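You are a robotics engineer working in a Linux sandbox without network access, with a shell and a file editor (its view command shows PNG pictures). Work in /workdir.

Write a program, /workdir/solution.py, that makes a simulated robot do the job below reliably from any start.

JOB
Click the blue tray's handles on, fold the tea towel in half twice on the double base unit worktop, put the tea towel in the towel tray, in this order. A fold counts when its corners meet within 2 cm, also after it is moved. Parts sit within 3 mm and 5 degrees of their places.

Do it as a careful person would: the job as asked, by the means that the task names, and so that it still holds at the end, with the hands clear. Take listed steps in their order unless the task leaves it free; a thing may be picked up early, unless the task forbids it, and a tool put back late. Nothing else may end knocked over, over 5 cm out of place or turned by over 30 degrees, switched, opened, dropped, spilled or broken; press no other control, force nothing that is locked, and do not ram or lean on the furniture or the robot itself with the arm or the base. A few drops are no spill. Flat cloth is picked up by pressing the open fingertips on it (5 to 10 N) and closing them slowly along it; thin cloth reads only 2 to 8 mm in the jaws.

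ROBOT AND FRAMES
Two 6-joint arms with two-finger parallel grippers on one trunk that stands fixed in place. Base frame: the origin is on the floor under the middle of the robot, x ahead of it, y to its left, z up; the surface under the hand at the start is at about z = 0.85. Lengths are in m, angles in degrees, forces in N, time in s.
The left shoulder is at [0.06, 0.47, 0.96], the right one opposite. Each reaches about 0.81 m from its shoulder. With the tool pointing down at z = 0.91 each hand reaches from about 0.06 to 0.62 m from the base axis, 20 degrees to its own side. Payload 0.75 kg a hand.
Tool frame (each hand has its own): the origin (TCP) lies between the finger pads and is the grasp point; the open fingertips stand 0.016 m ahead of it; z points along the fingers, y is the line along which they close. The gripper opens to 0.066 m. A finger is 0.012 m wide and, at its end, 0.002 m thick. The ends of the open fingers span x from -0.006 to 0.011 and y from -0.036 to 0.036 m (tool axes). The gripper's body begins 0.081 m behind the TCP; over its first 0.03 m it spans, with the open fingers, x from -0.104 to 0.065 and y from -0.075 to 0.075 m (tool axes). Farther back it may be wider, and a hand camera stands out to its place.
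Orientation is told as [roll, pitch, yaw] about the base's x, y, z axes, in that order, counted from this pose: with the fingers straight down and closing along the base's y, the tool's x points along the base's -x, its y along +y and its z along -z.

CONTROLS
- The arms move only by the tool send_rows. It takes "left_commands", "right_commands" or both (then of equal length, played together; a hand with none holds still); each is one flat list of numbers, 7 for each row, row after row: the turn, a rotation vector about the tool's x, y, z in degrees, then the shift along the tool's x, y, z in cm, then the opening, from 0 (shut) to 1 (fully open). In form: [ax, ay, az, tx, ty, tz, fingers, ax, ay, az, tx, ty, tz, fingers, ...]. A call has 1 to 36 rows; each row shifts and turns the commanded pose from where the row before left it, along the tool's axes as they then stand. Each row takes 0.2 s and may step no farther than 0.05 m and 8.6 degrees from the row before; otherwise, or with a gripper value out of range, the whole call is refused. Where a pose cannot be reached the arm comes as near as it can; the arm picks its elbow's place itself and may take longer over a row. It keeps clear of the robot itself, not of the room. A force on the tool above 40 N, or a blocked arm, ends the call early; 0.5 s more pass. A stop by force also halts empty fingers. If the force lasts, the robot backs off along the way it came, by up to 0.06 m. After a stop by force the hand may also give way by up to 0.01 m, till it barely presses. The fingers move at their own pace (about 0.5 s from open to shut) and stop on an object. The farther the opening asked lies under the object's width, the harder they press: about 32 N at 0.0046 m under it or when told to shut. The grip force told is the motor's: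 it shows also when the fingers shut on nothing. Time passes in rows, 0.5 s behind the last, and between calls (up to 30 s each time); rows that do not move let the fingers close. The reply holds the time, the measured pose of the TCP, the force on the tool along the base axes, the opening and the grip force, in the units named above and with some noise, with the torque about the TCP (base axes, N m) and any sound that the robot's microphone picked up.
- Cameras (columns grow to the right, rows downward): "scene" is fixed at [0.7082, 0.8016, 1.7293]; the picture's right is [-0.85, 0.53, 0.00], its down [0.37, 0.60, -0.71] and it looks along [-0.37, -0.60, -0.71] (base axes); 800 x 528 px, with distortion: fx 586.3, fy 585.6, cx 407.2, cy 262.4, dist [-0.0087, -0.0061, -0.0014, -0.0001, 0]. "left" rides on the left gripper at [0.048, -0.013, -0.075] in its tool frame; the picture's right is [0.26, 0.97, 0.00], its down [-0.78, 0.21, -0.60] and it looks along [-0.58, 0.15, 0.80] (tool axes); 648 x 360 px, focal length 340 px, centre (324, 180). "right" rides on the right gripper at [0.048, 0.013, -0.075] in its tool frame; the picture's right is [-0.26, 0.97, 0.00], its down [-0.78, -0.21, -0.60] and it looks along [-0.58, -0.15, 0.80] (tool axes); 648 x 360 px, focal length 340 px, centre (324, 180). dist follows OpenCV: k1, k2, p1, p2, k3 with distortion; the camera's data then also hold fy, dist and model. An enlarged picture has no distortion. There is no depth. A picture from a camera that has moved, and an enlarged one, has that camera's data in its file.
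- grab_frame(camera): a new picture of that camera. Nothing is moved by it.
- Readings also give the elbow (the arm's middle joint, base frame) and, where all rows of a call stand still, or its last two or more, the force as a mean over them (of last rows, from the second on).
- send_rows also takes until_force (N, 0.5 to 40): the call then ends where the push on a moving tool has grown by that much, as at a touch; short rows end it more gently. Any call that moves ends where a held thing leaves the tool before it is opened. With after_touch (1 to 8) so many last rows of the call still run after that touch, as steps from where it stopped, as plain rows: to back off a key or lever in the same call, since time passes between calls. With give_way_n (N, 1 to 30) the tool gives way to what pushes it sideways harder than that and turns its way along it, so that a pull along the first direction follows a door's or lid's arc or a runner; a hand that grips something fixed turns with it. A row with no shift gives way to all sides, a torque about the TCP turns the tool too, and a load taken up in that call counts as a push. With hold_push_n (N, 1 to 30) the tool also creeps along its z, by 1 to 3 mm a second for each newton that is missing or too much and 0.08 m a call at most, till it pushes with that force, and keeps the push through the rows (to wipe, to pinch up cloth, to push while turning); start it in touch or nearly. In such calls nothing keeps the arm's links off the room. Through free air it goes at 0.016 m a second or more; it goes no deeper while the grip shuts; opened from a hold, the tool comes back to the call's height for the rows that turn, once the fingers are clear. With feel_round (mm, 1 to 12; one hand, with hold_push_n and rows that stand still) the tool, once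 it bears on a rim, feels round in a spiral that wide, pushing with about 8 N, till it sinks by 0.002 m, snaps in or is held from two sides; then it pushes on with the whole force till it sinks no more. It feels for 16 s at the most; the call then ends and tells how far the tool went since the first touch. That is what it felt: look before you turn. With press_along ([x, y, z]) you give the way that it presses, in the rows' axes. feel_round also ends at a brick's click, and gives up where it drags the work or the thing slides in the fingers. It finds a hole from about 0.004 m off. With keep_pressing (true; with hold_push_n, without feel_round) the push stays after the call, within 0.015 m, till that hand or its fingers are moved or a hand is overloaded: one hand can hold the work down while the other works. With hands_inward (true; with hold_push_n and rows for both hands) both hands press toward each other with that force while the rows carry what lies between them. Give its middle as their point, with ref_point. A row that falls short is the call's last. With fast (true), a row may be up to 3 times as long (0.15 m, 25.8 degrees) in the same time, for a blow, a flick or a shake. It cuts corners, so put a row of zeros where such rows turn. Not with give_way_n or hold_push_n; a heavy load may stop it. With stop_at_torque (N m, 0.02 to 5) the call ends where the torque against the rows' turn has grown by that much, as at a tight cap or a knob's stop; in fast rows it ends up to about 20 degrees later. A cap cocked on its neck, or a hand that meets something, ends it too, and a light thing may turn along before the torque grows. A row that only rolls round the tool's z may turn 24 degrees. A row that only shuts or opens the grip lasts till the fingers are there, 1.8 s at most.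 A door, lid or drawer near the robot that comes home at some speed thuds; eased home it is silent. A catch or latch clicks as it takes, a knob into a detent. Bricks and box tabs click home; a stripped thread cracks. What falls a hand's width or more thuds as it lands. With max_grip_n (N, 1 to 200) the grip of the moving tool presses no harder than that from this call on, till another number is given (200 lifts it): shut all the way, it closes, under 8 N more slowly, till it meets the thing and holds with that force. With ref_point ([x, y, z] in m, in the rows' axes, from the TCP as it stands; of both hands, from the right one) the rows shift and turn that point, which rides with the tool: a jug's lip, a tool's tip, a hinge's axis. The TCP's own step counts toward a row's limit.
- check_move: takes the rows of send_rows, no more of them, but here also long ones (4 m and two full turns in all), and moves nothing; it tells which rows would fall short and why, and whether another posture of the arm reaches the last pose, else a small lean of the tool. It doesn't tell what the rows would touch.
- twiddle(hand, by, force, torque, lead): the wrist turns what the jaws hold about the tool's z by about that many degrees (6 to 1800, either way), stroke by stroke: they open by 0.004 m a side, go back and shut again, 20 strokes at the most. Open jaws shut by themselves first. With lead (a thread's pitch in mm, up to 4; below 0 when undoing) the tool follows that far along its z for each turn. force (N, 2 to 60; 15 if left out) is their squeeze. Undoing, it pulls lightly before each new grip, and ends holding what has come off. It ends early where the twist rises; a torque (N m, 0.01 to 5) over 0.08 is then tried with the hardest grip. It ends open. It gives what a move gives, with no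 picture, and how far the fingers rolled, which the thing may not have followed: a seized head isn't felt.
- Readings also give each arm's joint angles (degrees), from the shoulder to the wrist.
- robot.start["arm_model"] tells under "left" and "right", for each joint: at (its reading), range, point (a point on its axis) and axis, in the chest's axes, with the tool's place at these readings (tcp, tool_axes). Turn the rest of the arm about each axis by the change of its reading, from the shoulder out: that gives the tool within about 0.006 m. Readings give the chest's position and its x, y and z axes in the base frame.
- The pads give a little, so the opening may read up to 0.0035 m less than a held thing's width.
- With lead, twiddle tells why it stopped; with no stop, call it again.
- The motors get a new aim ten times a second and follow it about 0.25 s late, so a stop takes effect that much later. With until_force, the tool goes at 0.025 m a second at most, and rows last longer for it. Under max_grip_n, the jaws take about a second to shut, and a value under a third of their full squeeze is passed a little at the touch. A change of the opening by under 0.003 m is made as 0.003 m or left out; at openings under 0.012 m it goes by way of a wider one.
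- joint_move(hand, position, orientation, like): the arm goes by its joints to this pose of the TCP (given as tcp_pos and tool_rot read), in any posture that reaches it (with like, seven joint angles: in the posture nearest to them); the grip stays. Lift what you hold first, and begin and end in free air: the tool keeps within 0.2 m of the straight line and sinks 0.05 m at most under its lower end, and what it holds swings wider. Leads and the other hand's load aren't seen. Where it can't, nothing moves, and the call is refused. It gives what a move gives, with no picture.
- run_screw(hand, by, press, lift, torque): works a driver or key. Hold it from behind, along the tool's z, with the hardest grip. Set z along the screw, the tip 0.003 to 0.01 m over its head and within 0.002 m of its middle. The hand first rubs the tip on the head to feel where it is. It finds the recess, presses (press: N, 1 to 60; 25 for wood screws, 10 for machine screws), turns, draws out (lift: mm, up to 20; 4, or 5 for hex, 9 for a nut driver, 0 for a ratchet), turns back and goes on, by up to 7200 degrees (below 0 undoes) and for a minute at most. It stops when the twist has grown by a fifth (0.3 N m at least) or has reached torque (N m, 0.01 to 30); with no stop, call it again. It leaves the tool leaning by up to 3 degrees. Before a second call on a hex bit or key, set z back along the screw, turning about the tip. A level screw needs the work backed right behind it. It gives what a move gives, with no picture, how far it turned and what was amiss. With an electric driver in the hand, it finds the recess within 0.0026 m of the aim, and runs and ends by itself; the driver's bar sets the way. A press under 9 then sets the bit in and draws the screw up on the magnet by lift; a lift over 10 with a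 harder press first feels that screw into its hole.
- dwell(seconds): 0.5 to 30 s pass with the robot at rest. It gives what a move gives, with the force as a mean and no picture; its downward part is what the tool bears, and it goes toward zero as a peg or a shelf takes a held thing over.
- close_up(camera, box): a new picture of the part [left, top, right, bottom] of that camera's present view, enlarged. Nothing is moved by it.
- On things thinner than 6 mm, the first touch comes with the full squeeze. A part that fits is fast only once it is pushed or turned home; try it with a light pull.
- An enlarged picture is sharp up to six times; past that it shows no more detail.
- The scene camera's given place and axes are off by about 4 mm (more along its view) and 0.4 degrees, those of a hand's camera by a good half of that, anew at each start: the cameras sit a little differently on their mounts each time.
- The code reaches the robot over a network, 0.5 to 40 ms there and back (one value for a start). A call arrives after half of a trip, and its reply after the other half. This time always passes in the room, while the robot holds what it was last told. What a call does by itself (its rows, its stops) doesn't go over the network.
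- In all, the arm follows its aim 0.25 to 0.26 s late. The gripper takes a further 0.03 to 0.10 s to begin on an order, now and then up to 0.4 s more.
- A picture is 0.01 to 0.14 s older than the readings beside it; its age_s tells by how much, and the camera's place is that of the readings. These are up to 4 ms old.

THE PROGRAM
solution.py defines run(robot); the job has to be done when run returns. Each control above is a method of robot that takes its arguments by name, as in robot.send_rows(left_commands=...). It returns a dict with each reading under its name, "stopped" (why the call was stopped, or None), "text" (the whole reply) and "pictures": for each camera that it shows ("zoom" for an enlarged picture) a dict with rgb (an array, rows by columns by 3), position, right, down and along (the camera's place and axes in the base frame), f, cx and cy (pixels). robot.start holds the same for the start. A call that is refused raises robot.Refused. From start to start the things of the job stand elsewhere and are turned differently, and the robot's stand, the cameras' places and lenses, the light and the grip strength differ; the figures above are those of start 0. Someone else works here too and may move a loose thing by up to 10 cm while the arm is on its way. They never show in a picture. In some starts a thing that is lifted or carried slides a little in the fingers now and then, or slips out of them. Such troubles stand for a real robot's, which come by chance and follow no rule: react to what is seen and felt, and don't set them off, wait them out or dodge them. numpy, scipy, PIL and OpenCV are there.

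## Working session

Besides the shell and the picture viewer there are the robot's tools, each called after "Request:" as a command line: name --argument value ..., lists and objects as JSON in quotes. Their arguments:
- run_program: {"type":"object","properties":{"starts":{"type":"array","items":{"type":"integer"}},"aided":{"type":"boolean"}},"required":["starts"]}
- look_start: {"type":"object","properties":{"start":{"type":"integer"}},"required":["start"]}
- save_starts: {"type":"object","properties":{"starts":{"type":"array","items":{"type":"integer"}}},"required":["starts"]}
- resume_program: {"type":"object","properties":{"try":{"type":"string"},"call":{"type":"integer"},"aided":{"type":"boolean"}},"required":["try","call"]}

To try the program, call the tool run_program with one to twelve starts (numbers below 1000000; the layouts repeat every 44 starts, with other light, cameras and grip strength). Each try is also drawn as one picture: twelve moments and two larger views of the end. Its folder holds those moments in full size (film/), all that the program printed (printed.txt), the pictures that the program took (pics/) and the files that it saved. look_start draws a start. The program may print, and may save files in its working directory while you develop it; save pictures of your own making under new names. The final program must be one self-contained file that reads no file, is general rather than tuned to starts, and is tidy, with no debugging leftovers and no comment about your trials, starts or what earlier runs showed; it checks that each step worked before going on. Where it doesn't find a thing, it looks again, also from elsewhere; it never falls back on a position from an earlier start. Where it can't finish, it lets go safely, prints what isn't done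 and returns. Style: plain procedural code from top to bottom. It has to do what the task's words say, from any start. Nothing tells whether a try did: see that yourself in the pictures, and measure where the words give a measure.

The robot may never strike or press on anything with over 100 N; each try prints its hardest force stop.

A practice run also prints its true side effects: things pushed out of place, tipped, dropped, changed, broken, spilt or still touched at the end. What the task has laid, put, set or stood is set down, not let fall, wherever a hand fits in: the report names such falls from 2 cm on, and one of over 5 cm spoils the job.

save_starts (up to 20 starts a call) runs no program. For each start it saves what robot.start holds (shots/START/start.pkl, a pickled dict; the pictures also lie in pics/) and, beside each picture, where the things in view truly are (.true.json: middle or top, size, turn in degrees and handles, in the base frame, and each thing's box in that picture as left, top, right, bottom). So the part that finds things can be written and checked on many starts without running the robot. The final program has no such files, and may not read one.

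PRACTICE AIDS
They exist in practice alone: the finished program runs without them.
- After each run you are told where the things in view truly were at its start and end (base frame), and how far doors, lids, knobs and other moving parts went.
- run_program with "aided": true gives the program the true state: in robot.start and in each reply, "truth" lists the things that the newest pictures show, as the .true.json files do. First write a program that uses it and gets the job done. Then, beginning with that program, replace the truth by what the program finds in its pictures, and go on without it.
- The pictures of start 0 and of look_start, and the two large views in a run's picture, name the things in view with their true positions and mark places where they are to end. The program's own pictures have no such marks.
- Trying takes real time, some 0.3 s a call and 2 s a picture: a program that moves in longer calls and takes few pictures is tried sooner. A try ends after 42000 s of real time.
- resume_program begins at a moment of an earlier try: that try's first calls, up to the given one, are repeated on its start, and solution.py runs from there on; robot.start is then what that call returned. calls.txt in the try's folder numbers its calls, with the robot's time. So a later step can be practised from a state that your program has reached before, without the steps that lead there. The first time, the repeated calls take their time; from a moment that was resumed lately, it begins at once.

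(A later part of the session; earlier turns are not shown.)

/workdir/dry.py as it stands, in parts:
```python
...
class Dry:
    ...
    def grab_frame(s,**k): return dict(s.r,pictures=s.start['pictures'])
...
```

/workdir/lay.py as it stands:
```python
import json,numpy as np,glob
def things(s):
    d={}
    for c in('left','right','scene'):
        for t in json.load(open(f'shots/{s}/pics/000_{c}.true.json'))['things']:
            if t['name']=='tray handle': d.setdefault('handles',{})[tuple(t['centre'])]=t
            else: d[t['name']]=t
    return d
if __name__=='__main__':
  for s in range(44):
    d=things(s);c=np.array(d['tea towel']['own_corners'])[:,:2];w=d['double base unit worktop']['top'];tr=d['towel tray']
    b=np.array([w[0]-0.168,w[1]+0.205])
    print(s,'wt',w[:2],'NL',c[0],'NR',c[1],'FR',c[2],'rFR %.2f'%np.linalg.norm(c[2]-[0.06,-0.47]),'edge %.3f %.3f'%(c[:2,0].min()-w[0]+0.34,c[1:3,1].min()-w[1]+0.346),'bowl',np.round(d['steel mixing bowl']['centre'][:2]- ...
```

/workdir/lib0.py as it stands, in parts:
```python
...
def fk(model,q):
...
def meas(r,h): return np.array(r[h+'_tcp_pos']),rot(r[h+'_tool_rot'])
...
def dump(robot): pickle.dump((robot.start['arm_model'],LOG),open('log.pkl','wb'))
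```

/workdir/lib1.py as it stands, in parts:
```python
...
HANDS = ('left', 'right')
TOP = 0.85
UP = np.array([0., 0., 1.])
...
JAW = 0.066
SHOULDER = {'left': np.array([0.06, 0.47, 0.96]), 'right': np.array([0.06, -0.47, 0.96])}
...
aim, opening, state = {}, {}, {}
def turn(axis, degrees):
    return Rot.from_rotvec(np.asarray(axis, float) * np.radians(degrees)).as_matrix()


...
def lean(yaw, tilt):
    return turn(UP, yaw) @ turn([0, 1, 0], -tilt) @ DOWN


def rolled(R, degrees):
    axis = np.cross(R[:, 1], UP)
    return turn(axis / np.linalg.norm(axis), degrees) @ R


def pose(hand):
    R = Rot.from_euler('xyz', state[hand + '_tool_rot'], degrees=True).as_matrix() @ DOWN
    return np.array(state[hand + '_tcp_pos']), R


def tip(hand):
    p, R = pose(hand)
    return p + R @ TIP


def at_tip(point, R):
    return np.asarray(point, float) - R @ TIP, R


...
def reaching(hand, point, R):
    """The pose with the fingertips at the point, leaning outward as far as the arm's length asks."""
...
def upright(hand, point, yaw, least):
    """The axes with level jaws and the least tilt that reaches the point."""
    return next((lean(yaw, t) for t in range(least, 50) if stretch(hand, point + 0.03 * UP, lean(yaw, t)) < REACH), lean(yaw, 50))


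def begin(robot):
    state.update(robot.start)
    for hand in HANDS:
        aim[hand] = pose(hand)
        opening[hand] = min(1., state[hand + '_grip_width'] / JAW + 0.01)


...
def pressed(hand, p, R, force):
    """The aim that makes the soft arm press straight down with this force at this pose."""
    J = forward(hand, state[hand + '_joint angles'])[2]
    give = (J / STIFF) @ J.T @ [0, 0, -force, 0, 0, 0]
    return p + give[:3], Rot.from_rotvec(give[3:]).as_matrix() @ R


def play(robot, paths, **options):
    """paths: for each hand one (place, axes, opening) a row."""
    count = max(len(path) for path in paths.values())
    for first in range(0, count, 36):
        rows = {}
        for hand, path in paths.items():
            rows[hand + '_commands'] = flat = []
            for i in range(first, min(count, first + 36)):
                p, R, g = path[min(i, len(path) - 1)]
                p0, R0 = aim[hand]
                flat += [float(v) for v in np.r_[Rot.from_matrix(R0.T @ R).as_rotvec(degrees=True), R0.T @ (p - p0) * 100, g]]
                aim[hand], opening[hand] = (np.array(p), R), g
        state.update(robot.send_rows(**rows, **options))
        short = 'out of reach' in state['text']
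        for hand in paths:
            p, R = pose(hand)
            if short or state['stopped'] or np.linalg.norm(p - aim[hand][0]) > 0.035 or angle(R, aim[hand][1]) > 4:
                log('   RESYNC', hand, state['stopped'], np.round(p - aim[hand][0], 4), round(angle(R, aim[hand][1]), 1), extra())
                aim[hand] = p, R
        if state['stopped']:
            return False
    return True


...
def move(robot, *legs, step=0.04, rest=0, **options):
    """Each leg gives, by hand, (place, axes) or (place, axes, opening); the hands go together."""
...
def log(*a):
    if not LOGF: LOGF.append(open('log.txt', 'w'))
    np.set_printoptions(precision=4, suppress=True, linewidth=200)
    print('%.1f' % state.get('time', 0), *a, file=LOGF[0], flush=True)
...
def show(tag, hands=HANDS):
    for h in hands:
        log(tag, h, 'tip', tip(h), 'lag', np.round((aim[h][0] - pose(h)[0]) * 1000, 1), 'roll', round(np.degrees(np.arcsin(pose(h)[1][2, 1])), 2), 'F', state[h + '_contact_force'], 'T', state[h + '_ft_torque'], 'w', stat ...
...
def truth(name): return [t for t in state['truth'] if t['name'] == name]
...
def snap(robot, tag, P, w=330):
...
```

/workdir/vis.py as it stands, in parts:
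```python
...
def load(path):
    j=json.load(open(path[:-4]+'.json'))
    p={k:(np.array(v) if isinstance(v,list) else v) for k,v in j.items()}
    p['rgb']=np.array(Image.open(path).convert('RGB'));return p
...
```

View /workdir/v/m.jpg

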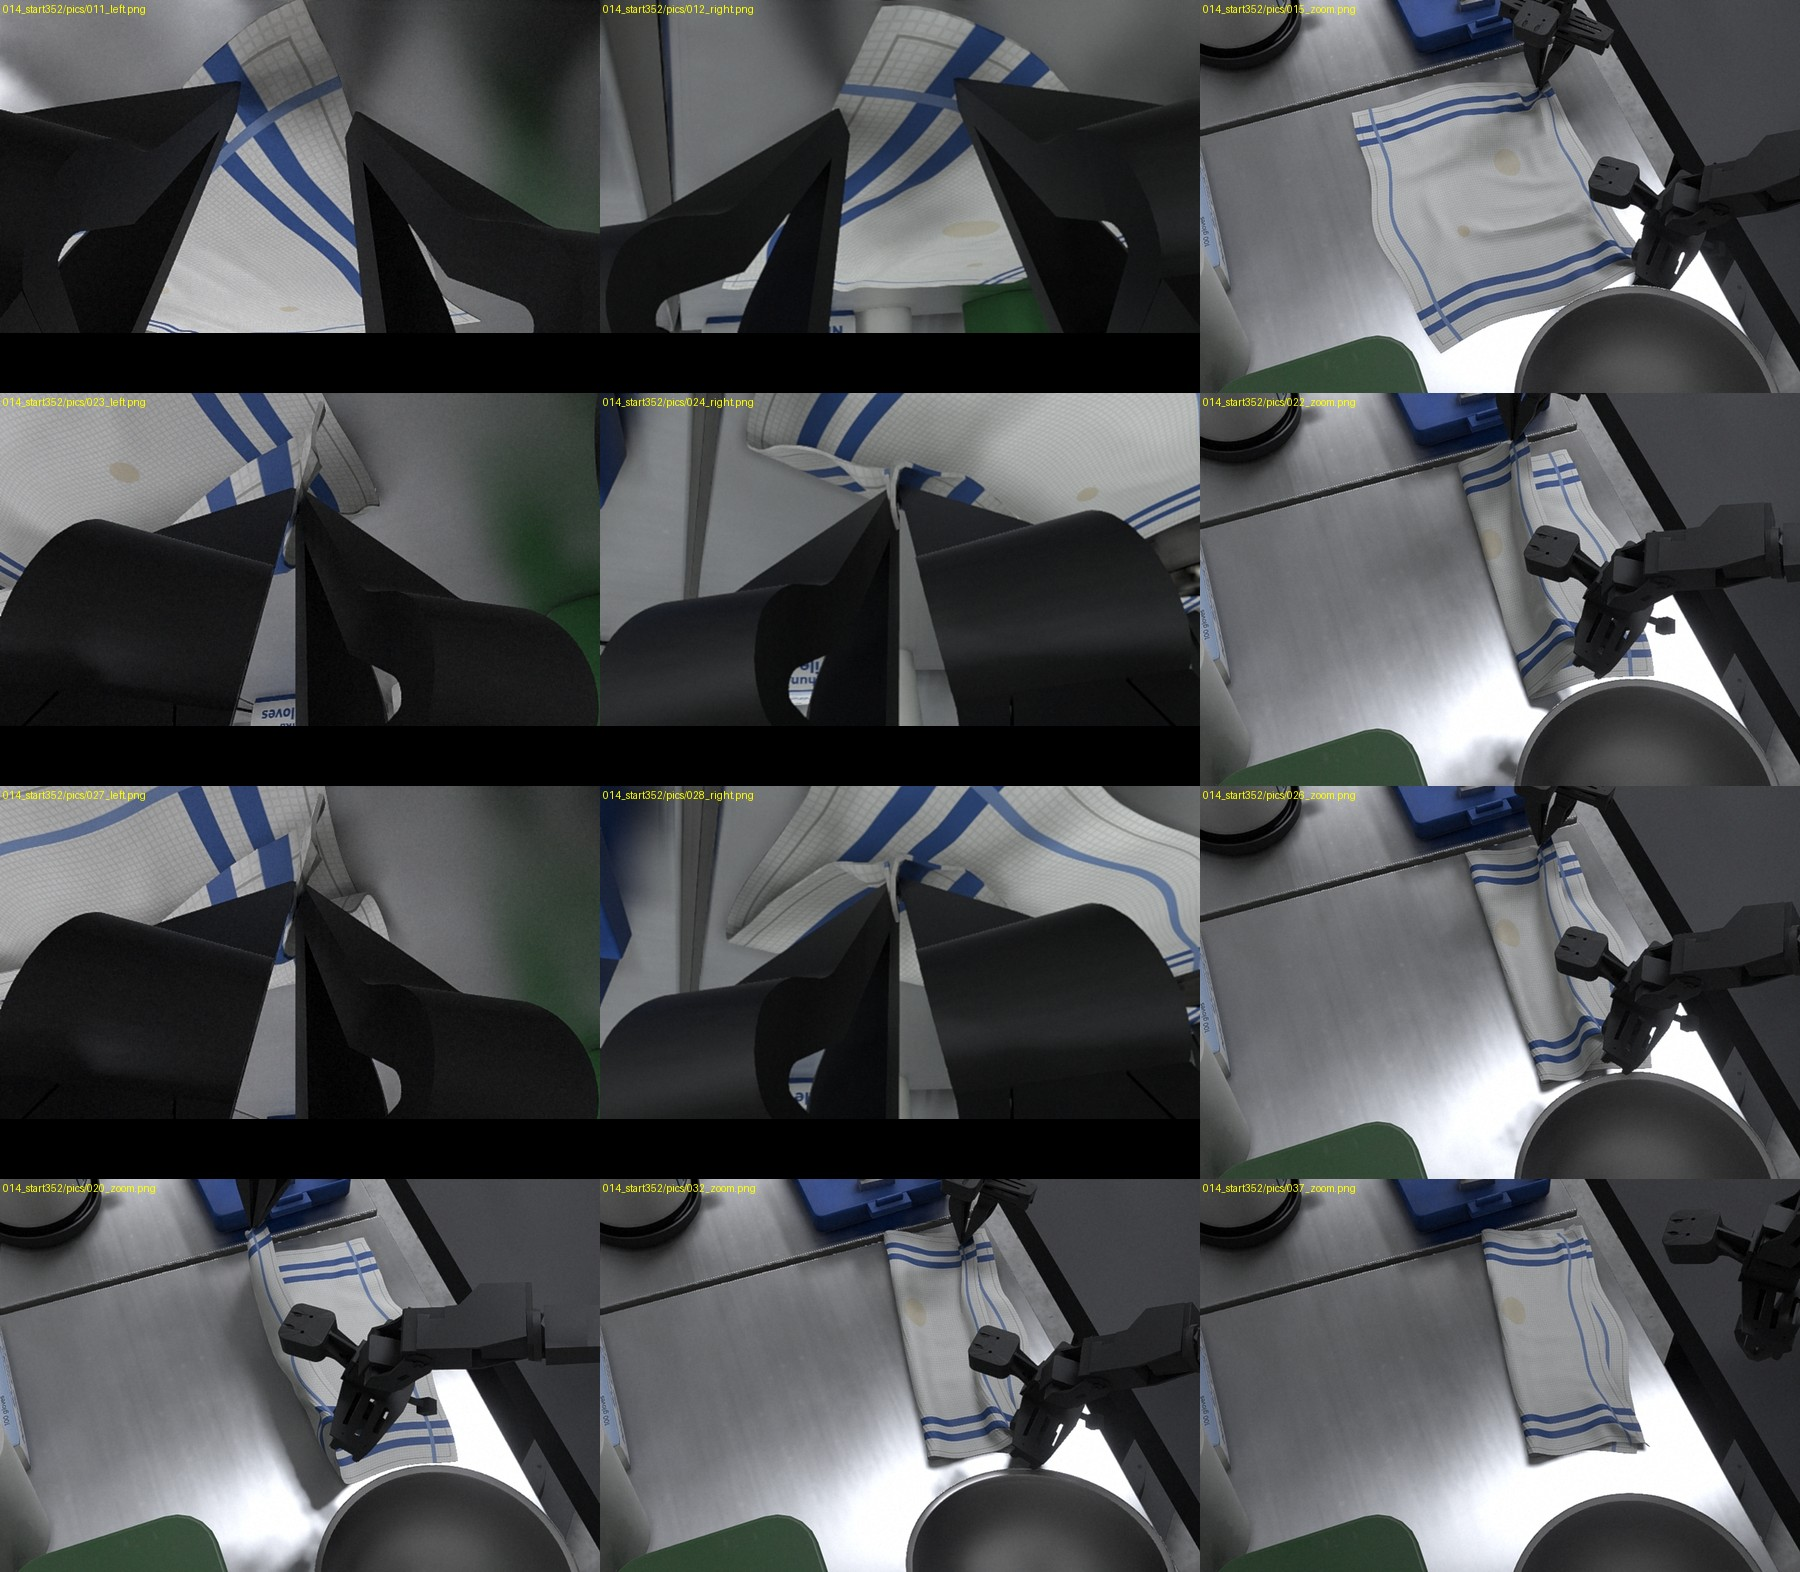

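```bash
cd /workdir; cat > fr.py <<'E'
import pickle,numpy as np
from lib0 import *
np.set_printoptions(precision=2,suppress=True,linewidth=170)
for s in (0,44):
    model,L=pickle.load(open(f'runs/009_start{s}/log.pkl','rb'))
    m=model['right'];pq=None
    for i,(k,c,r) in enumerate(L[:60]):
        if 'right' not in c: continue
        p,R=c['right'];pm,Rm=meas(r,'right');q=np.array(r['right_joint angles'])
        _,_,J=fk(m,q)
        e=np.r_[p-pm,Rot.from_matrix(R@Rm.T).as_rotvec()]
        F=np.r_[r['right_contact_force'],r['right_ft_torque']]
        if pq is not None and pm[2]>0.878: print(i,'z %.3f'%pm[2],'dq',(q-pq)[[0,1,3,4,5,6]],'lag',np.degrees(np.linalg.solve(J,e)),'tau',-J.T@F)
        pq=q
E
python3 fr.py | head -50
```

```text
1 z 0.884 dq [  1.  -12.1  58.7  -1.9 -49.3 -13.4] lag [ 0.42  3.35 -6.08  2.47  2.16 -6.21] tau [-0.06  0.19  1.32 -0.12  0.93 -0.02]
6 z 0.886 dq [ 0.   0.4 -4.3  0.   7.9  1.3] lag [ 0.07  4.77 -8.28  1.91  3.49 -5.07] tau [-0.26 -0.41 -1.73  0.19 -1.18  0.06]
11 z 0.884 dq [-0.1  0.5 -4.5 -0.1  7.2  1.5] lag [-0.03  4.78 -8.72  1.55  3.93 -4.6 ] tau [-0.81 -0.68 -1.89  0.1  -1.28  0.06]
16 z 0.884 dq [-0.3  1.1 -5.1  0.3  7.6  1.4] lag [ 0.18  4.77 -9.    1.11  4.27 -4.02] tau [-0.81 -0.15 -1.67  0.08 -1.43  0.1 ]
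21 z 0.887 dq [-0.3  1.3 -5.8 -0.2  8.   1.9] lag [ 0.31  5.2  -9.23  1.08  4.33 -3.75] tau [-0.37 -0.95 -2.35  0.24 -1.71  0.04]
26 z 1.065 dq [  1.    3.6 -45.3  -4.1  36.   12.9] lag [  0.78  20.98 -41.1    3.55  18.71   1.53] tau [0.3  0.04 0.17 0.09 0.26 0.02]
27 z 1.073 dq [-34.3 -51.6  76.1 -17.6 -14.   48.2] lag [ 0.52  6.79 -6.17  0.56 -1.8  -4.34] tau [ 0.03 -0.03  1.45  0.07  1.08  0.11]
28 z 0.901 dq [  2.6   7.2  26.5  -6.8 -34.5   7.1] lag [ 1.57  8.34 -7.4   0.23 -1.55 -3.9 ] tau [ 0.16  0.62  0.38  0.15 -0.08  0.06]
33 z 0.891 dq [-1.1 -2.3 -2.2  3.6  6.  -3.8] lag [ 0.55  7.4  -8.69  1.06 -0.69 -5.49] tau [-0.02 -0.76 -0.54 -0.09  0.07 -0.05]
38 z 0.892 dq [-1.9 -2.9 -1.9  3.3  6.5 -3.7] lag [ 0.85  8.21 -9.4   1.26 -0.57 -5.42] tau [-0.11 -0.64 -0.38 -0.06  0.12 -0.04]
43 z 0.888 dq [-1.5 -2.5 -1.9  3.4  6.5 -3.3] lag [ 0.83  7.85 -9.78  1.05  0.36 -5.34] tau [-0.06 -1.14 -0.44 -0.06  0.33 -0.05]
48 z 0.892 dq [-1.7 -2.3 -2.4  2.8  7.1 -3.2] lag [ 1.14  8.05 -9.16  1.13 -0.29 -4.91] tau [-0.04 -1.03 -0.6   0.02  0.17 -0.03]
53 z 1.070 dq [  3.8 -10.8 -28.1  -6.9  39.5   7.8] lag [ 1.42  6.53 -6.61  0.31 -1.8  -4.26] tau [ 0.13 -0.7  -0.62  0.07  0.01  0.04]
54 z 0.964 dq [ 24.6  -1.8  22.7  -0.1 -22.2  24.6] lag [-2.21  6.17 -4.    0.49 -2.82 -7.85] tau [ 0.34  0.71  0.41  0.19 -0.16  0.01]
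55 z 0.948 dq [-1.9  6.5 -4.4  0.5 -2.  -7.3] lag [-0.19 -0.05 -0.4   0.04 -0.28 -0.51] tau [ 0.31 -0.23 -1.22  0.13 -0.7  -0.08]
56 z 0.947 dq [-0.1  0.4 -0.2  0.  -0.1 -0.2] lag [-0.14 -0.21 -0.44  0.05 -0.08 -0.36] tau [-0.13 -0.22 -1.57 -0.1  -0.94 -0.06]
57 z 0.947 dq [-0.1  0.1 -0.2  0.   0.  -0.1] lag [-0.06 -0.06 -0.56 -0.05 -0.09 -0.23] tau [ 0.06 -0.54 -1.68  0.02 -0.86 -0.07]
58 z 0.946 dq [ 0.   0.3 -0.1  0.  -0.2  0. ] lag [-0.12 -0.01 -0.86 -0.06  0.16 -0.29] tau [ 0.   -0.17 -1.49  0.01 -0.9  -0.01]
59 z 0.945 dq [ 0.   0.3 -0.2  0.  -0.1 -0.1] lag [-0.17 -0.11 -0.88 -0.06  0.29 -0.35] tau [-0.21 -0.26 -1.44 -0.1  -0.87 -0.04]
1 z 0.885 dq [  0.9 -10.9  55.2  -1.6 -48.2 -13.1] lag [-0.46  3.29 -5.72  2.15  2.48 -6.8 ] tau [ 0.69  0.9   1.22 -0.04  0.58 -0.11]
6 z 0.882 dq [-0.1  0.6 -3.8 -0.1  6.6  1.1] lag [-0.63  3.83 -7.5   1.66  3.89 -5.39] tau [-0.77 -0.26 -1.49  0.06 -1.07  0.1 ]
11 z 0.885 dq [-0.3  1.  -5.7 -0.4  8.3  1.7] lag [-0.45  4.17 -7.55  1.3   3.49 -5.11] tau [-0.44 -0.41 -1.89  0.11 -1.43  0.07]
16 z 0.886 dq [-0.4  0.8 -4.9  0.1  7.6  1.4] lag [-0.33  4.6  -8.3   1.01  3.95 -4.41] tau [-0.27 -0.48 -1.95  0.28 -1.5   0.1 ]
21 z 0.884 dq [-0.2  1.4 -5.3 -0.1  7.4  2. ] lag [-0.36  4.9  -9.28  0.82  4.84 -4.08] tau [-1.32 -1.04 -2.46  0.01 -1.79  0.07]
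26 z 1.066 dq [  0.8   2.4 -43.   -4.2  34.3  12.2] lag [  0.22  18.58 -36.15   3.1   17.16   0.26] tau [-0.51 -0.59 -1.04 -0.05 -1.31  0.03]
27 z 1.071 dq [-34.2 -51.4  75.7 -17.5 -13.1  48.9] lag [-0.1   7.2  -6.95  0.33 -1.45 -5.28] tau [-0.05  0.19  1.76 -0.07  1.1   0.06]
28 z 0.899 dq [  3.4   7.2  26.4  -6.8 -34.2   7.4] lag [-0.03  8.71 -8.24 -0.01 -1.44 -5.3 ] tau [0.26 0.74 0.73 0.15 0.06 0.  ]
33 z 0.886 dq [-1.5 -1.7 -2.   3.5  5.  -3.6] lag [-0.26  6.87 -9.16  0.66  0.03 -6.35] tau [-0.03 -0.96 -0.73 -0.1   0.04 -0.06]
38 z 0.887 dq [-1.6 -2.2 -1.7  3.4  5.5 -3.9] lag [-0.37  7.36 -9.58  0.73  0.51 -6.18] tau [-0.21 -0.52 -0.28 -0.14  0.08 -0.04]
43 z 0.887 dq [-1.7 -2.4 -1.6  3.2  5.9 -3.2] lag [ 0.25  7.66 -9.92  0.76  0.78 -5.84] tau [-0.17 -0.68 -0.65 -0.13 -0.05 -0.06]
48 z 0.886 dq [-1.7 -1.7 -1.9  3.2  6.2 -3.4] lag [  0.39   7.69 -10.09   0.63   1.03  -5.6 ] tau [ 0.07 -0.83 -0.51  0.04  0.14 -0.05]
53 z 1.065 dq [  3.5 -11.1 -27.   -6.7  39.3   7.1] lag [ 0.71  7.31 -8.23 -0.03 -1.09 -4.69] tau [ 0.07 -0.61 -0.35  0.04  0.16  0.09]
54 z 0.959 dq [ 24.3  -0.7  21.4  -0.1 -22.4  24.3] lag [-2.65  5.82 -4.54  0.21 -1.8  -8.11] tau [0.02 0.18 0.33 0.05 0.04 0.06]
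55 z 0.945 dq [-1.9  6.  -3.9 -0.1 -1.8 -6.9] lag [-0.55  0.05 -1.21  0.24  0.38 -0.94] tau [-0.13 -0.26 -1.47 -0.22 -0.86 -0.1 ]
56 z 0.944 dq [ 0.   0.6 -0.7  0.   0.  -0.3] lag [-0.56 -0.29 -0.86  0.27  0.47 -0.77] tau [-0.23 -0.44 -1.5  -0.24 -0.7  -0.05]
57 z 0.945 dq [ 0.   0.2 -0.4  0.   0.3  0. ] lag [-0.65 -0.18 -0.74  0.27  0.24 -0.85] tau [-0.16 -0.17 -1.46 -0.11 -0.84 -0.03]
58 z 0.945 dq [ 0.   0.1 -0.2  0.   0.   0. ] lag [-0.71 -0.05 -0.9   0.27  0.27 -0.91] tau [-0.18 -0.15 -1.55 -0.17 -0.93 -0.07]
59 z 0.946 dq [ 0.   0.3 -0.6  0.   0.3  0. ] lag [-0.75 -0.11 -0.61  0.27  0.05 -0.95] tau [-0.3  -0.44 -1.85 -0.24 -0.96 -0.04]
```

```bash
cd /workdir; python3 lay.py | cut -c1-150 | awk '{print}' | head -44
```

```text
0 wt [0.598, 0.235] NL [0.305 0.292] NR [ 0.31  -0.071] FR [ 0.611 -0.084] rFR 0.67 edge 0.047 0.027 bowl - tray [0.385, -0.274] -87.0
1 wt [0.598, 0.235] NL [0.252 0.273] NR [ 0.277 -0.09 ] FR [ 0.577 -0.086] rFR 0.64 edge -0.006 0.021 bowl - tray [0.4, -0.301] -88.0
2 wt [0.598, 0.235] NL [0.317 0.294] NR [ 0.322 -0.069] FR [ 0.623 -0.081] rFR 0.68 edge 0.059 0.030 bowl [0. 0.] tray [0.377, -0.305] -98.0
3 wt [0.598, 0.235] NL [0.287 0.276] NR [ 0.333 -0.084] FR [ 0.632 -0.063] rFR 0.70 edge 0.029 0.027 bowl - tray [0.404, -0.266] -91.0
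4 wt [0.598, 0.235] NL [0.262 0.275] NR [ 0.283 -0.088] FR [ 0.584 -0.087] rFR 0.65 edge 0.004 0.023 bowl - tray [0.375, -0.277] -91.0
5 wt [0.598, 0.235] NL [0.287 0.262] NR [ 0.345 -0.097] FR [ 0.644 -0.064] rFR 0.71 edge 0.029 0.014 bowl - tray [0.381, -0.292] -91.0
6 wt [0.598, 0.235] NL [0.27  0.277] NR [ 0.309 -0.084] FR [ 0.609 -0.068] rFR 0.68 edge 0.012 0.027 bowl [0. 0.] tray [0.394, -0.27] -87.0
7 wt [0.648, 0.135] NL [0.314 0.191] NR [ 0.341 -0.171] FR [ 0.641 -0.166] rFR 0.66 edge 0.006 0.040 bowl [0. 0.] tray [0.45, -0.37] -90.0
8 wt [0.598, 0.235] NL [0.278 0.273] NR [ 0.303 -0.09 ] FR [ 0.603 -0.086] rFR 0.67 edge 0.020 0.021 bowl - tray [0.384, -0.27] -99.0
9 wt [0.598, 0.235] NL [0.317 0.276] NR [ 0.352 -0.086] FR [ 0.652 -0.072] rFR 0.71 edge 0.059 0.025 bowl [0. 0.] tray [0.384, -0.285] -86.0
10 wt [0.598, 0.235] NL [0.312 0.291] NR [ 0.314 -0.072] FR [ 0.614 -0.087] rFR 0.67 edge 0.054 0.024 bowl - tray [0.419, -0.266] -91.0
11 wt [0.648, 0.185] NL [0.379 0.221] NR [ 0.414 -0.141] FR [ 0.715 -0.128] rFR 0.74 edge 0.071 0.020 bowl [0. 0.] tray [0.437, -0.336] -83.0
12 wt [0.598, 0.235] NL [0.311 0.291] NR [ 0.314 -0.072] FR [ 0.615 -0.086] rFR 0.67 edge 0.053 0.025 bowl [0. 0.] tray [0.386, -0.29] -87.0
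13 wt [0.648, 0.185] NL [0.348 0.218] NR [ 0.373 -0.145] FR [ 0.674 -0.14 ] rFR 0.70 edge 0.040 0.016 bowl [0. 0.] tray [0.452, -0.347] -88.0
14 wt [0.598, 0.285] NL [0.278 0.323] NR [ 0.303 -0.04 ] FR [ 0.603 -0.036] rFR 0.70 edge 0.020 0.021 bowl - tray [0.42, -0.204] 93.0
15 wt [0.598, 0.185] NL [0.291 0.213] NR [ 0.336 -0.147] FR [ 0.636 -0.125] rFR 0.67 edge 0.033 0.014 bowl [0. 0.] tray [0.39, -0.334] -96.0
16 wt [0.598, 0.285] NL [0.268 0.337] NR [ 0.275 -0.026] FR [ 0.576 -0.037] rFR 0.67 edge 0.010 0.024 bowl [0. 0.] tray [0.389, -0.317] 98.0
17 wt [0.598, 0.235] NL [0.306 0.282] NR [ 0.311 -0.081] FR [ 0.612 -0.094] rFR 0.67 edge 0.048 0.017 bowl [0. 0.] tray [0.399, -0.309] -87.0
18 wt [0.598, 0.235] NL [0.316 0.288] NR [ 0.333 -0.075] FR [ 0.633 -0.078] rFR 0.69 edge 0.058 0.033 bowl - tray [0.392, -0.287] -85.0
19 wt [0.648, 0.235] NL [0.352 0.269] NR [ 0.376 -0.093] FR [ 0.676 -0.09 ] rFR 0.72 edge 0.044 0.018 bowl - tray [0.451, -0.293] -89.0
20 wt [0.598, 0.235] NL [0.301 0.295] NR [ 0.304 -0.068] FR [ 0.605 -0.082] rFR 0.67 edge 0.043 0.029 bowl - tray [0.388, -0.293] -95.0
21 wt [0.598, 0.185] NL [0.285 0.24 ] NR [ 0.287 -0.123] FR [ 0.586 -0.138] rFR 0.62 edge 0.027 0.023 bowl [0. 0.] tray [0.382, -0.345] -93.0
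22 wt [0.598, 0.235] NL [0.313 0.289] NR [ 0.313 -0.074] FR [ 0.613 -0.09 ] rFR 0.67 edge 0.055 0.021 bowl [0. 0.] tray [0.398, -0.34] -90.0
23 wt [0.598, 0.235] NL [0.281 0.285] NR [ 0.315 -0.076] FR [ 0.615 -0.065] rFR 0.69 edge 0.023 0.035 bowl [0. 0.] tray [0.369, -0.27] 172.0
24 wt [0.598, 0.235] NL [0.262 0.289] NR [ 0.275 -0.074] FR [ 0.576 -0.079] rFR 0.65 edge 0.004 0.032 bowl [0. 0.] tray [0.382, -0.271] -89.0
25 wt [0.598, 0.235] NL [0.278 0.273] NR [ 0.303 -0.09 ] FR [ 0.603 -0.086] rFR 0.67 edge 0.020 0.021 bowl - tray [0.397, -0.262] -179.0
26 wt [0.598, 0.185] NL [0.249 0.208] NR [ 0.281 -0.154] FR [ 0.582 -0.143] rFR 0.62 edge -0.009 0.007 bowl [0. 0.] tray [0.402, -0.327] -88.0
27 wt [0.648, 0.185] NL [0.299 0.218] NR [ 0.342 -0.142] FR [ 0.642 -0.124] rFR 0.68 edge -0.009 0.019 bowl [0. 0.] tray [0.437, -0.371] -84.0
28 wt [0.598, 0.235] NL [0.314 0.285] NR [ 0.343 -0.077] FR [ 0.643 -0.07 ] rFR 0.71 edge 0.056 0.034 bowl [0. 0.] tray [0.382, -0.298] -90.0
29 wt [0.598, 0.135] NL [0.273 0.189] NR [ 0.294 -0.174] FR [ 0.595 -0.173] rFR 0.61 edge 0.015 0.037 bowl [0. 0.] tray [0.378, -0.387] -92.0
30 wt [0.598, 0.235] NL [0.259 0.29 ] NR [ 0.278 -0.073] FR [ 0.578 -0.074] rFR 0.65 edge 0.001 0.037 bowl - tray [0.382, -0.266] -92.0
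31 wt [0.598, 0.185] NL [0.279 0.215] NR [ 0.334 -0.144] FR [ 0.634 -0.115] rFR 0.67 edge 0.021 0.017 bowl [0. 0.] tray [0.385, -0.328] -90.0
32 wt [0.648, 0.135] NL [0.352 0.172] NR [ 0.369 -0.191] FR [ 0.67  -0.192] rFR 0.67 edge 0.044 0.019 bowl [0. 0.] tray [0.472, -0.364] -89.0
33 wt [0.648, 0.135] NL [0.39  0.173] NR [ 0.422 -0.189] FR [ 0.723 -0.178] rFR 0.72 edge 0.082 0.022 bowl [0. 0.] tray [0.447, -0.378] -93.0
34 wt [0.598, 0.235] NL [0.312 0.274] NR [ 0.351 -0.087] FR [ 0.651 -0.072] rFR 0.71 edge 0.054 0.024 bowl [0. 0.] tray [0.388, -0.286] -88.0
35 wt [0.598, 0.235] NL [0.302 0.261] NR [ 0.329 -0.102] FR [ 0.629 -0.095] rFR 0.68 edge 0.044 0.009 bowl - tray [0.434, -0.261] 0.0
36 wt [0.598, 0.235] NL [0.318 0.267] NR [ 0.349 -0.095] FR [ 0.649 -0.086] rFR 0.70 edge 0.060 0.016 bowl - tray [0.403, -0.295] -92.0
37 wt [0.598, 0.235] NL [0.315 0.294] NR [ 0.3   -0.069] FR [ 0.599 -0.097] rFR 0.66 edge 0.042 0.014 bowl - tray [0.376, -0.268] -89.0
38 wt [0.598, 0.235] NL [0.255 0.267] NR [ 0.302 -0.093] FR [ 0.602 -0.071] rFR 0.67 edge -0.003 0.018 bowl - tray [0.381, -0.295] -91.0
39 wt [0.598, 0.185] NL [0.278 0.223] NR [ 0.303 -0.14 ] FR [ 0.603 -0.136] rFR 0.64 edge 0.020 0.021 bowl [0. 0.] tray [0.422, -0.287] 171.0
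40 wt [0.648, 0.135] NL [0.362 0.192] NR [ 0.371 -0.171] FR [ 0.672 -0.18 ] rFR 0.68 edge 0.054 0.031 bowl [0. 0.] tray [0.429, -0.411] -89.0
41 wt [0.648, 0.235] NL [0.355 0.275] NR [ 0.37  -0.088] FR [ 0.67  -0.093] rFR 0.72 edge 0.047 0.018 bowl - tray [0.429, -0.327] 82.0
42 wt [0.598, 0.185] NL [0.303 0.231] NR [ 0.338 -0.131] FR [ 0.638 -0.118] rFR 0.68 edge 0.045 0.030 bowl [0. 0.] tray [0.388, -0.36] -92.0
43 wt [0.648, 0.185] NL [0.344 0.232] NR [ 0.383 -0.129] FR [ 0.683 -0.113] rFR 0.72 edge 0.036 0.032 bowl [0. 0.] tray [0.434, -0.355] -92.0
```

```bash
cd /workdir; python3 - <<'E'
s=open('lib1.py').read()
s=s.replace("""        short = 'out of reach' in state['text']
""","""        short = 'out of reach' in state['text']
        record(paths)
""")
s+='''
REC = []
def record(paths):
    REC.append(({h: (aim[h], pose(h), state[h + '_joint angles'], state[h + '_contact_force'], state[h + '_ft_torque'], [r[:2] for r in paths[h][-3:]]) for h in paths}, state['time']))
    pickle.dump((state['arm_model'], state['chest position'], REC), open('rec.pkl', 'wb'))
'''
open('lib1.py','w').write(s)
E
cat > exph.py <<'E'

def unit(v):
    v = v * [1, 1, 0]
    return v / np.linalg.norm(v)


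def flat(p): return np.r_[p[:2], TOP]


def heading(v): return np.degrees(np.arctan2(v[1], v[0]))


def way(degrees): return turn(UP, degrees)[:, 0]


def park(robot):
    move(robot, {'left': at_tip([0.25, 0.28, 1.08], lean(-40, 0)), 'right': at_tip([0.28, -0.22, 1.05], lean(40, 0))})


def level(robot, spots):
    hands = list(spots)
    move(robot, {h: (*at_tip(P + 0.04 * UP, rolled(R, 5)), 1.) for h, (P, R) in spots.items()}, {h: at_tip(P + 0.028 * UP, rolled(R, 5)) for h, (P, R) in spots.items()}, {h: at_tip(P + 0.016 * UP, rolled(R, 5)) for h, (P, R) in spots.items()})
    lag = {h: (aim[h][0] - pose(h)[0]) for h in hands}
    z, rl = {h: [] for h in hands}, {h: [] for h in hands}
    for a in (5, -5):
        move(robot, {h: pressed(h, *at_tip(P + 0.004 * UP + lag[h], rolled(R, a)), 4) for h, (P, R) in spots.items()}, step=0.012)
        for h in hands:
            z[h].append(tip(h)[2]); rl[h].append(pose(h)[1][2, 1])
    out = {}
    for h, (P, R) in spots.items():
        s = (rl[h][0] + rl[h][1]) / 2 - (z[h][0] - z[h][1]) / (2 * 0.034)
        z0 = z[h][0] - 0.034 * (rl[h][0] - s)
        out[h] = np.degrees(s), z0
        log('LEVEL', h, 'roll %.2f z0 %.4f' % out[h])
    move(robot, {h: (at_tip(tip(h) + 0.03 * UP, R)[0], R) for h, (P, R) in spots.items()})
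    return out


def pinch(robot, spots, lev, width, inward, force=7):
    g = width / JAW; hands = list(spots)
    T = {h: (np.r_[P[:2], lev[h][1]], rolled(R, lev[h][0])) for h, (P, R) in spots.items()}
    move(robot, {h: at_tip(P + 0.035 * UP, R) for h, (P, R) in T.items()}, {h: (*at_tip(P + 0.034 * UP, R), g) for h, (P, R) in T.items()}, {h: at_tip(P + 0.022 * UP, R) for h, (P, R) in T.items()}, {h: at_tip(P + 0.010 * UP, R) for h, (P, R) in T.items()})
    lag = {h: (aim[h][0] - pose(h)[0], aim[h][1] @ pose(h)[1].T) for h in hands}
    move(robot, {h: pressed(h, at_tip(P, R)[0] + lag[h][0], lag[h][1] @ R, force) for h, (P, R) in T.items()}, step=0.012)
    show('press', hands)
    at = {h: tip(h) for h in hands}
    for h in hands: robot.grab_frame(camera=h)
    play(robot, {h: [(aim[h][0] + inward[h] * s, aim[h][1], x) for s, x in ((0.3, g), (0.65, 0.), (1, 0.), (1, 0.), (1, 0.))] for h in hands}, max_grip_n=20)
    show('shut', hands)
    return T, at


def best_line(c):
    g, e = flat(c[0] + c[3]) - flat(c[1] + c[2]), flat(c[2] + c[3]) - flat(c[0] + c[1])
    k = np.cross(g, UP)[:2]
    t = np.r_[np.linalg.eigh(np.outer(k, k) + np.outer(e[:2], e[:2]))[1][:, 0], 0]
    return t * np.sign(t @ g)
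E
cat > exp.py <<'E'

SIDE = {'left': 1, 'right': -1}


def drape(robot, held, start, n, length, tag):
    """held: offsets and axes by hand. Hang the cloth, lay its free end at start and half of it along n."""
    def leg(x, z): return {h: reaching(h, flat(start) + o + x * n + z * UP, R) for h, (o, R) in held.items()}
    mid = flat(np.mean([tip(h) for h in held], 0))
    up = lambda x, z: {h: reaching(h, mid + o + x * n + z * UP, R) for h, (o, R) in held.items()}
    move(robot, up(0, 0.05), up(0.02, 0.18), leg(-0.02, length + 0.03), rest=1); show('up' + tag); snap(robot, 'up' + tag, start + 0.1 * UP)
    run = length * 0.56
    move(robot, leg(-0.03, length - 0.005), leg(0.01, length - 0.02), leg(run, length - run - 0.01), step=0.03); show('half' + tag)
    return snap(robot, 'half' + tag, start + 0.07 * n)


def land(robot, goal, n, tag, outward):
    def leg(x, z): return {h: reaching(h, P + x * n + z * UP, R) for h, (P, R) in goal.items()}
    move(robot, leg(0.06, 0.085), leg(0.02, 0.05), step=0.025)
    for h in goal: robot.grab_frame(camera=h)
    move(robot, leg(0.003, 0.035), leg(0, 0.024), step=0.012)
    lag = {h: (aim[h][0] - pose(h)[0], aim[h][1] @ pose(h)[1].T) for h in goal}; show('above' + tag); snap(robot, 'above' + tag, goal['left'][0] / 2 + goal['right'][0] / 2)
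    G = leg(0, 0)
    move(robot, {h: (G[h][0] + lag[h][0], lag[h][1] @ G[h][1]) for h in goal}, step=0.012); show('down' + tag)
    rel = {h: tip(h) for h in goal}
    move(robot, {h: (aim[h][0] + outward[h] / 2, aim[h][1], 0.45) for h in goal}, {h: (aim[h][0] + outward[h] + 0.002 * UP, aim[h][1], 0.45) for h in goal}, {h: (aim[h][0] + outward[h] + 0.002 * UP, aim[h][1], 0.45) for h in goal}, {h: (aim[h][0] + outward[h] + 0.05 * UP - 0.02 * aim[h][1][:, 2], aim[h][1]) for h in goal}, step=0.025)
    return rel


def slide(robot, points, before, after):
    """Move the cloth, pressed at the points, from one (place, heading) to another."""
    spin = (after[1] - before[1] + 180) % 360 - 180
    def at(h, s, z):
        P = before[0] + (after[0] - before[0]) * np.sin(s * np.pi / 2) + turn(UP, spin * s) @ (points[h] - before[0])
        out = unit(P - SHOULDER[h])
        return reaching(h, P + z * UP, turn(np.cross(out, UP), 22) @ lean(heading(out) + spin * (s - 0.5), 0))
    move(robot, {h: (*at(h, 0, 0.07), 0.) for h in points}, {h: at(h, 0, 0.02) for h in points})
    move(robot, *[{h: pressed(h, *at(h, s, 0.003), 5) for h in points} for s in np.r_[0, np.linspace(0, 1, 15)]], step=0.03); show('slid')
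    snap(robot, 'slid', after[0])
    move(robot, {h: reaching(h, tip(h) + 0.06 * UP, aim[h][1]) for h in points})


def run(robot):
    begin(robot); st = int(re.search(r'start(\d+)', os.getcwd()).group(1)); v = st // 44 % 12
    cw = v % 2 == 0; back = [0, 1, 0][v // 2 % 3]; deep = [1, 1, 0][v // 2 % 3]; pp = v // 6
    log('cw', cw, 'back', back, 'deep', deep, 'pp', pp)
    w = truth('double base unit worktop')[0]['top']; near, edge = w[0] - 0.34, w[1] - 0.346
    c = np.array([flat(p) for p in np.array(truth('tea towel')[0]['own_corners'])]); mid = c.mean(0)
    u = unit(c[0] - c[1]); n = np.cross(u, UP); yaw = heading(n)
    side, width = 0.024, 0.036; ear = width / 2 ** 1.5
    own = {'left': 0, 'right': 1}; low = {'left': 3, 'right': 2}
    d = {h: n - SIDE[h] * u for h in HANDS}
    spots = {h: (c[own[h]] + side * d[h], lean(yaw - 45 * SIDE[h], -8 if h == 'left' else 25)) for h in HANDS}
    move(robot, {h: reaching(h, P + 0.16 * UP - 0.03 * SIDE[h] * u, R) for h, (P, R) in spots.items()}, {h: reaching(h, P + 0.08 * UP + 0.02 * d[h], R) for h, (P, R) in spots.items()})
    for h in HANDS: robot.grab_frame(camera=h)
    lev = level(robot, {h: (P + 0.015 * n - 0.05 * SIDE[h] * u, R) for h, (P, R) in spots.items()})
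    T, at = pinch(robot, spots, lev, width, {h: ear * d[h] for h in HANDS})
    snap(robot, 'pinched', mid)
    grip = {h: flat(at[h]) + ear * d[h] for h in HANDS}; O = (grip['left'] + grip['right']) / 2
    start = np.array([near + 0.035, edge + 0.012 + 0.181 + 0.017, TOP]); S = turn(UP, 0 - yaw)
    c1 = drape(robot, {h: (S @ (grip[h] - O), S @ T[h][1]) for h in HANDS}, start, S @ n, 0.301 - side - ear + 0.012, '1')
    t = best_line(c); m = c - 2 * np.outer((c - mid) @ np.cross(t, UP), np.cross(t, UP))
    Q = [flat(c1[3]), flat(c1[2])]; S = turn(UP, heading(Q[0] - Q[1]) - heading(m[3] - m[2]))
    put = lambda p: S @ (p - (m[2] + m[3]) / 2) + (Q[0] + Q[1]) / 2
    goal = {h: (put(grip[h] - (1 - deep) * ear * n) + (lev[h][1] - TOP + 0.008) * UP, S @ T[h][1]) for h in HANDS}
    rel = land(robot, goal, S @ n, '1', {h: -back * ear * S @ d[h] for h in HANDS})
    park(robot)
    c2 = snap(robot, 'FOLD1', mid - 0.07 * n); B = np.array([n, u, UP]) @ S.T; mm = lambda x: np.round(B @ x * 1000).astype(int)
    for h in HANDS:
        log('RES1', h, 'miss', mm(c2[own[h]] - c2[low[h]]), 'aimed', mm(put(c[own[h]]) - put(m[low[h]])), 'landing', mm(c2[own[h]] - S @ (c[own[h]] - grip[h]) - flat(rel[h])), 'hand', mm(rel[h] - goal[h][0]), 'low moved', mm(c2[low[h]] - c1[low[h]]), 'low at', mm(c1[low[h]] - start), 'press', mm(at[h] - spots[h][0]))

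    Rp, Lp = flat((c2[1] + c2[2]) / 2), flat((c2[0] + c2[3]) / 2); u = unit(Lp - Rp); n = np.cross(u, UP); C = (Rp + Lp) / 2 + 0.075 * n
    yc = max(0.0, edge + 0.125 if cw else edge + 0.115); sigma = 10 if cw else -5
    end = np.array([near + 0.05, yc, TOP]); s = way(sigma)
    far_, near_ = [((0.07, 0.035), (0.12, -0.02)), ((0.04, 0.055), (0.14, 0.0))][pp]
    farh, nearh = ('left', 'right') if cw else ('right', 'left')
    points = {farh: C + SIDE[farh] * far_[0] * u + far_[1] * n, nearh: C + SIDE[nearh] * near_[0] * u + near_[1] * n}
    slide(robot, points, (C, heading(u)), (end + 0.181 * s, sigma if cw else sigma + 180))
    park(robot)
    c = snap(robot, 'TURNED', end + 0.18 * s)
    u = unit(c[0] + c[3] - c[1] - c[2]); n = np.cross(u, UP); B = np.array([n, u, UP])
    log('RES turned', mm(c[0] - c[3]), mm(c[1] - c[2]), 'heading %.0f' % heading(u), 'len %.0f' % (500 * np.linalg.norm(c[0] + c[3] - c[1] - c[2])), 'centre err', mm(c.mean(0) + 0.075 * n - end - 0.181 * s))

    pair, other = ([1, 2], [0, 3]) if cw else ([0, 3], [1, 2]); main, aid = ('left', 'right') if cw else ('right', 'left')
    H, G = flat(c[pair].mean(0)), flat(c[other].mean(0)); s = unit(G - H); a = n; yaw = heading(s); half = np.linalg.norm(G - H)
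    d = {main: s + a, aid: s - a}
    spots = {main: (H + (side + 0.001) * d[main], lean(yaw - 45 * SIDE[main], 45)), aid: (H + 0.148 * a + 0.022 * d[aid], lean(yaw - 45 * SIDE[aid], 45))}
    move(robot, {h: reaching(h, P + 0.07 * UP + 0.01 * d[h], R) for h, (P, R) in spots.items()}); show('look2')
    for h in HANDS: robot.grab_frame(camera=h)
    lev = level(robot, {h: (P + 0.03 * s + 0.005 * d[h], R) for h, (P, R) in spots.items()})
    cp = snap(robot, 'probed', H + 0.1 * s); log('RES probed', mm(cp[pair[0]] - c[pair[0]]), mm(cp[pair[1]] - c[pair[1]]))
    T, at = pinch(robot, spots, lev, width, {h: ear * d[h] for h in HANDS})
    snap(robot, 'pinched2', H + 0.05 * a, 200)
    grip = {h: flat(at[h]) + ear * d[h] for h in HANDS}; O = (grip['left'] + grip['right']) / 2
    start = end - 0.01 * s
    c1 = drape(robot, {h: (grip[h] - O, T[h][1]) for h in HANDS}, start, s, 0.363 - side - ear + 0.012, '2')
    Q = flat(c1[other].mean(0))
    goal = {h: (Q + grip[h] - H - (1 - deep) * ear * s + (lev[h][1] - TOP + 0.011) * UP, T[h][1]) for h in HANDS}
    rel = land(robot, goal, s, '2', {h: -back * ear * d[h] for h in HANDS})
    park(robot)
    c2 = snap(robot, 'FOLD2', Q + 0.09 * s + 0.07 * a, 220); B = np.array([s, a, UP])
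    worst = lambda c: 'max %.0f' % (1000 * np.linalg.norm(c[:, None] - c, axis=2).max())
    log('RES2', worst(c2), [mm(p - c2.mean(0)).tolist() for p in c2], 'miss', mm(c2[pair].mean(0) - c2[other].mean(0)), 'landing', mm(c2[pair].mean(0) - (H - grip[main]) - flat(rel[main])), 'hand', mm(rel[main] - goal[main][0]), 'low moved', mm((c2 - c1)[other].mean(0)), 'low at', mm(Q - start), 'press', mm(at[main] - spots[main][0]))

    h = 'right'; C = flat(c2.mean(0)); d = unit(s + a)
    if cw:
        o, i = ((c2 - C) @ d).min() - 0.007, ((c2 - C) @ d).max() + 0.030; P = C + d * (o + i) / 2; R = upright(h, P + .04 * d, heading(d) + 90, 10); w3 = min(i - o, 0.064); inward = 0 * d
    else:
        P = C + d * 0.040; R = lean(heading(d), 25); w3 = 0.044; inward = 0.015 * d
    move(robot, {h: reaching(h, P + 0.08 * UP, R)}); robot.grab_frame(camera=h)
    lev = level(robot, {h: (P + 0.04 * d, R)})
    T, at = pinch(robot, {h: (P, R)}, lev, w3, {h: inward})
    snap(robot, 'pinched3', P, 200)
    L = 0.2; d2 = way(45 if not cw else 0); S = turn(UP, heading(d2) - heading(d)); E = np.array([near + 0.1, edge + 0.08, TOP])
    leg = lambda x, z: {h: reaching(h, E + x * d2 + z * UP, S @ T[h][1])}
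    move(robot, {h: reaching(h, tip(h) + 0.05 * UP, T[h][1])}, {h: reaching(h, tip(h) + 0.2 * UP + 0.05 * d, T[h][1])}, leg(L - 0.03, L + 0.03), rest=1); snap(robot, 'up3', E + 0.1 * UP, 250)
    move(robot, leg(L - 0.02, L - 0.01), leg(L - 0.06, L - 0.035), leg(0.05, 0.06), leg(0, 0.025), step=0.025); snap(robot, 'down3', E + 0.07 * d2, 220)
    move(robot, {h: (*aim[h], 0.55)}, {h: (aim[h][0] + 0.002 * UP, aim[h][1])}, {h: (aim[h][0] + 0.07 * UP, aim[h][1])}, step=0.025)
    park(robot)
    c3 = snap(robot, 'MOVED', E + 0.07 * d2, 220); B = B @ S.T
    log('RES3', worst(c3), [mm(p - c3.mean(0)).tolist() for p in c3])
E
cat lib1.py exph.py exp.py > solution.py; python3 -c "
import ast;ast.parse(open('solution.py').read())"; L="0 58 121 151 202 261 271 324 363 425 444 493"; for s in $L; do echo -n "$((s%44)) "; done; echo; python3 dry.py 0 58 121 2>&1 | cut -c1-200 | head -40
```

```text
0 14 33 19 26 41 7 16 11 29 4 9 
-- 0
UNREACHABLE call 21 left row 2 [ 0.483 -0.033  0.921] None
UNREACHABLE call 21 left row 3 [ 0.483 -0.032  0.918] None
UNREACHABLE call 21 left row 4 [ 0.484 -0.03   0.916] None
UNREACHABLE call 21 left row 5 [ 0.484 -0.028  0.913] None
UNREACHABLE call 21 left row 6 [ 0.484 -0.027  0.91 ] None
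UNREACHABLE call 21 left row 7 [ 0.485 -0.025  0.907] None
UNREACHABLE call 21 left row 8 [ 0.485 -0.024  0.905] None
UNREACHABLE call 21 left row 9 [ 0.485 -0.024  0.893] None
UNREACHABLE call 21 left row 10 [ 0.485 -0.024  0.881] None
UNREACHABLE call 21 right row 2 [ 0.577 -0.046  0.921] None
UNREACHABLE call 21 right row 3 [ 0.579 -0.042  0.918] None
UNREACHABLE call 21 right row 4 [ 0.58  -0.038  0.916] None
UNREACHABLE call 21 right row 5 [ 0.582 -0.035  0.913] None
UNREACHABLE call 21 right row 6 [ 0.584 -0.031  0.91 ] None
UNREACHABLE call 21 right row 7 [ 0.585 -0.027  0.908] None
UNREACHABLE call 21 right row 8 [ 0.587 -0.023  0.905] None
UNREACHABLE call 21 right row 9 [ 0.587 -0.023  0.893] None
UNREACHABLE call 21 right row 10 [ 0.587 -0.023  0.881] None
UNREACHABLE call 22 left row 0 [ 0.484 -0.023  0.871] None
UNREACHABLE call 22 left row 1 [ 0.484 -0.023  0.86 ] None
UNREACHABLE call 22 right row 0 [ 0.587 -0.024  0.87 ] None
UNREACHABLE call 22 right row 1 [ 0.587 -0.025  0.86 ] None
UNREACHABLE call 23 left row 0 [ 0.483 -0.022  0.86 ] None
UNREACHABLE call 23 left row 1 [ 0.482 -0.021  0.86 ] None
UNREACHABLE call 23 right row 0 [ 0.586 -0.026  0.86 ] None
UNREACHABLE call 23 right row 1 [ 0.585 -0.027  0.86 ] None
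UNREACHABLE call 24 left row 0 [ 0.482 -0.022  0.89 ] None
UNREACHABLE call 24 right row 0 [ 0.586 -0.026  0.89 ] None
UNREACHABLE call 25 left row 0 [ 0.48  -0.058  0.892] None
UNREACHABLE call 25 left row 1 [ 0.48  -0.058  0.891] None
UNREACHABLE call 25 left row 2 [ 0.48  -0.058  0.879] None
UNREACHABLE call 25 left row 3 [ 0.48  -0.058  0.867] None
UNREACHABLE call 25 right row 0 [ 0.592 -0.059  0.892] None
UNREACHABLE call 25 right row 1 [ 0.592 -0.059  0.891] None
UNREACHABLE call 25 right row 2 [ 0.592 -0.059  0.879] None
UNREACHABLE call 25 right row 3 [ 0.592 -0.059  0.867] None
UNREACHABLE call 26 left row 0 [ 0.479 -0.058  0.859] None
UNREACHABLE call 26 left row 1 [ 0.478 -0.057  0.851] None
UNREACHABLE call 26 left row 2 [ 0.477 -0.057  0.842] None
```

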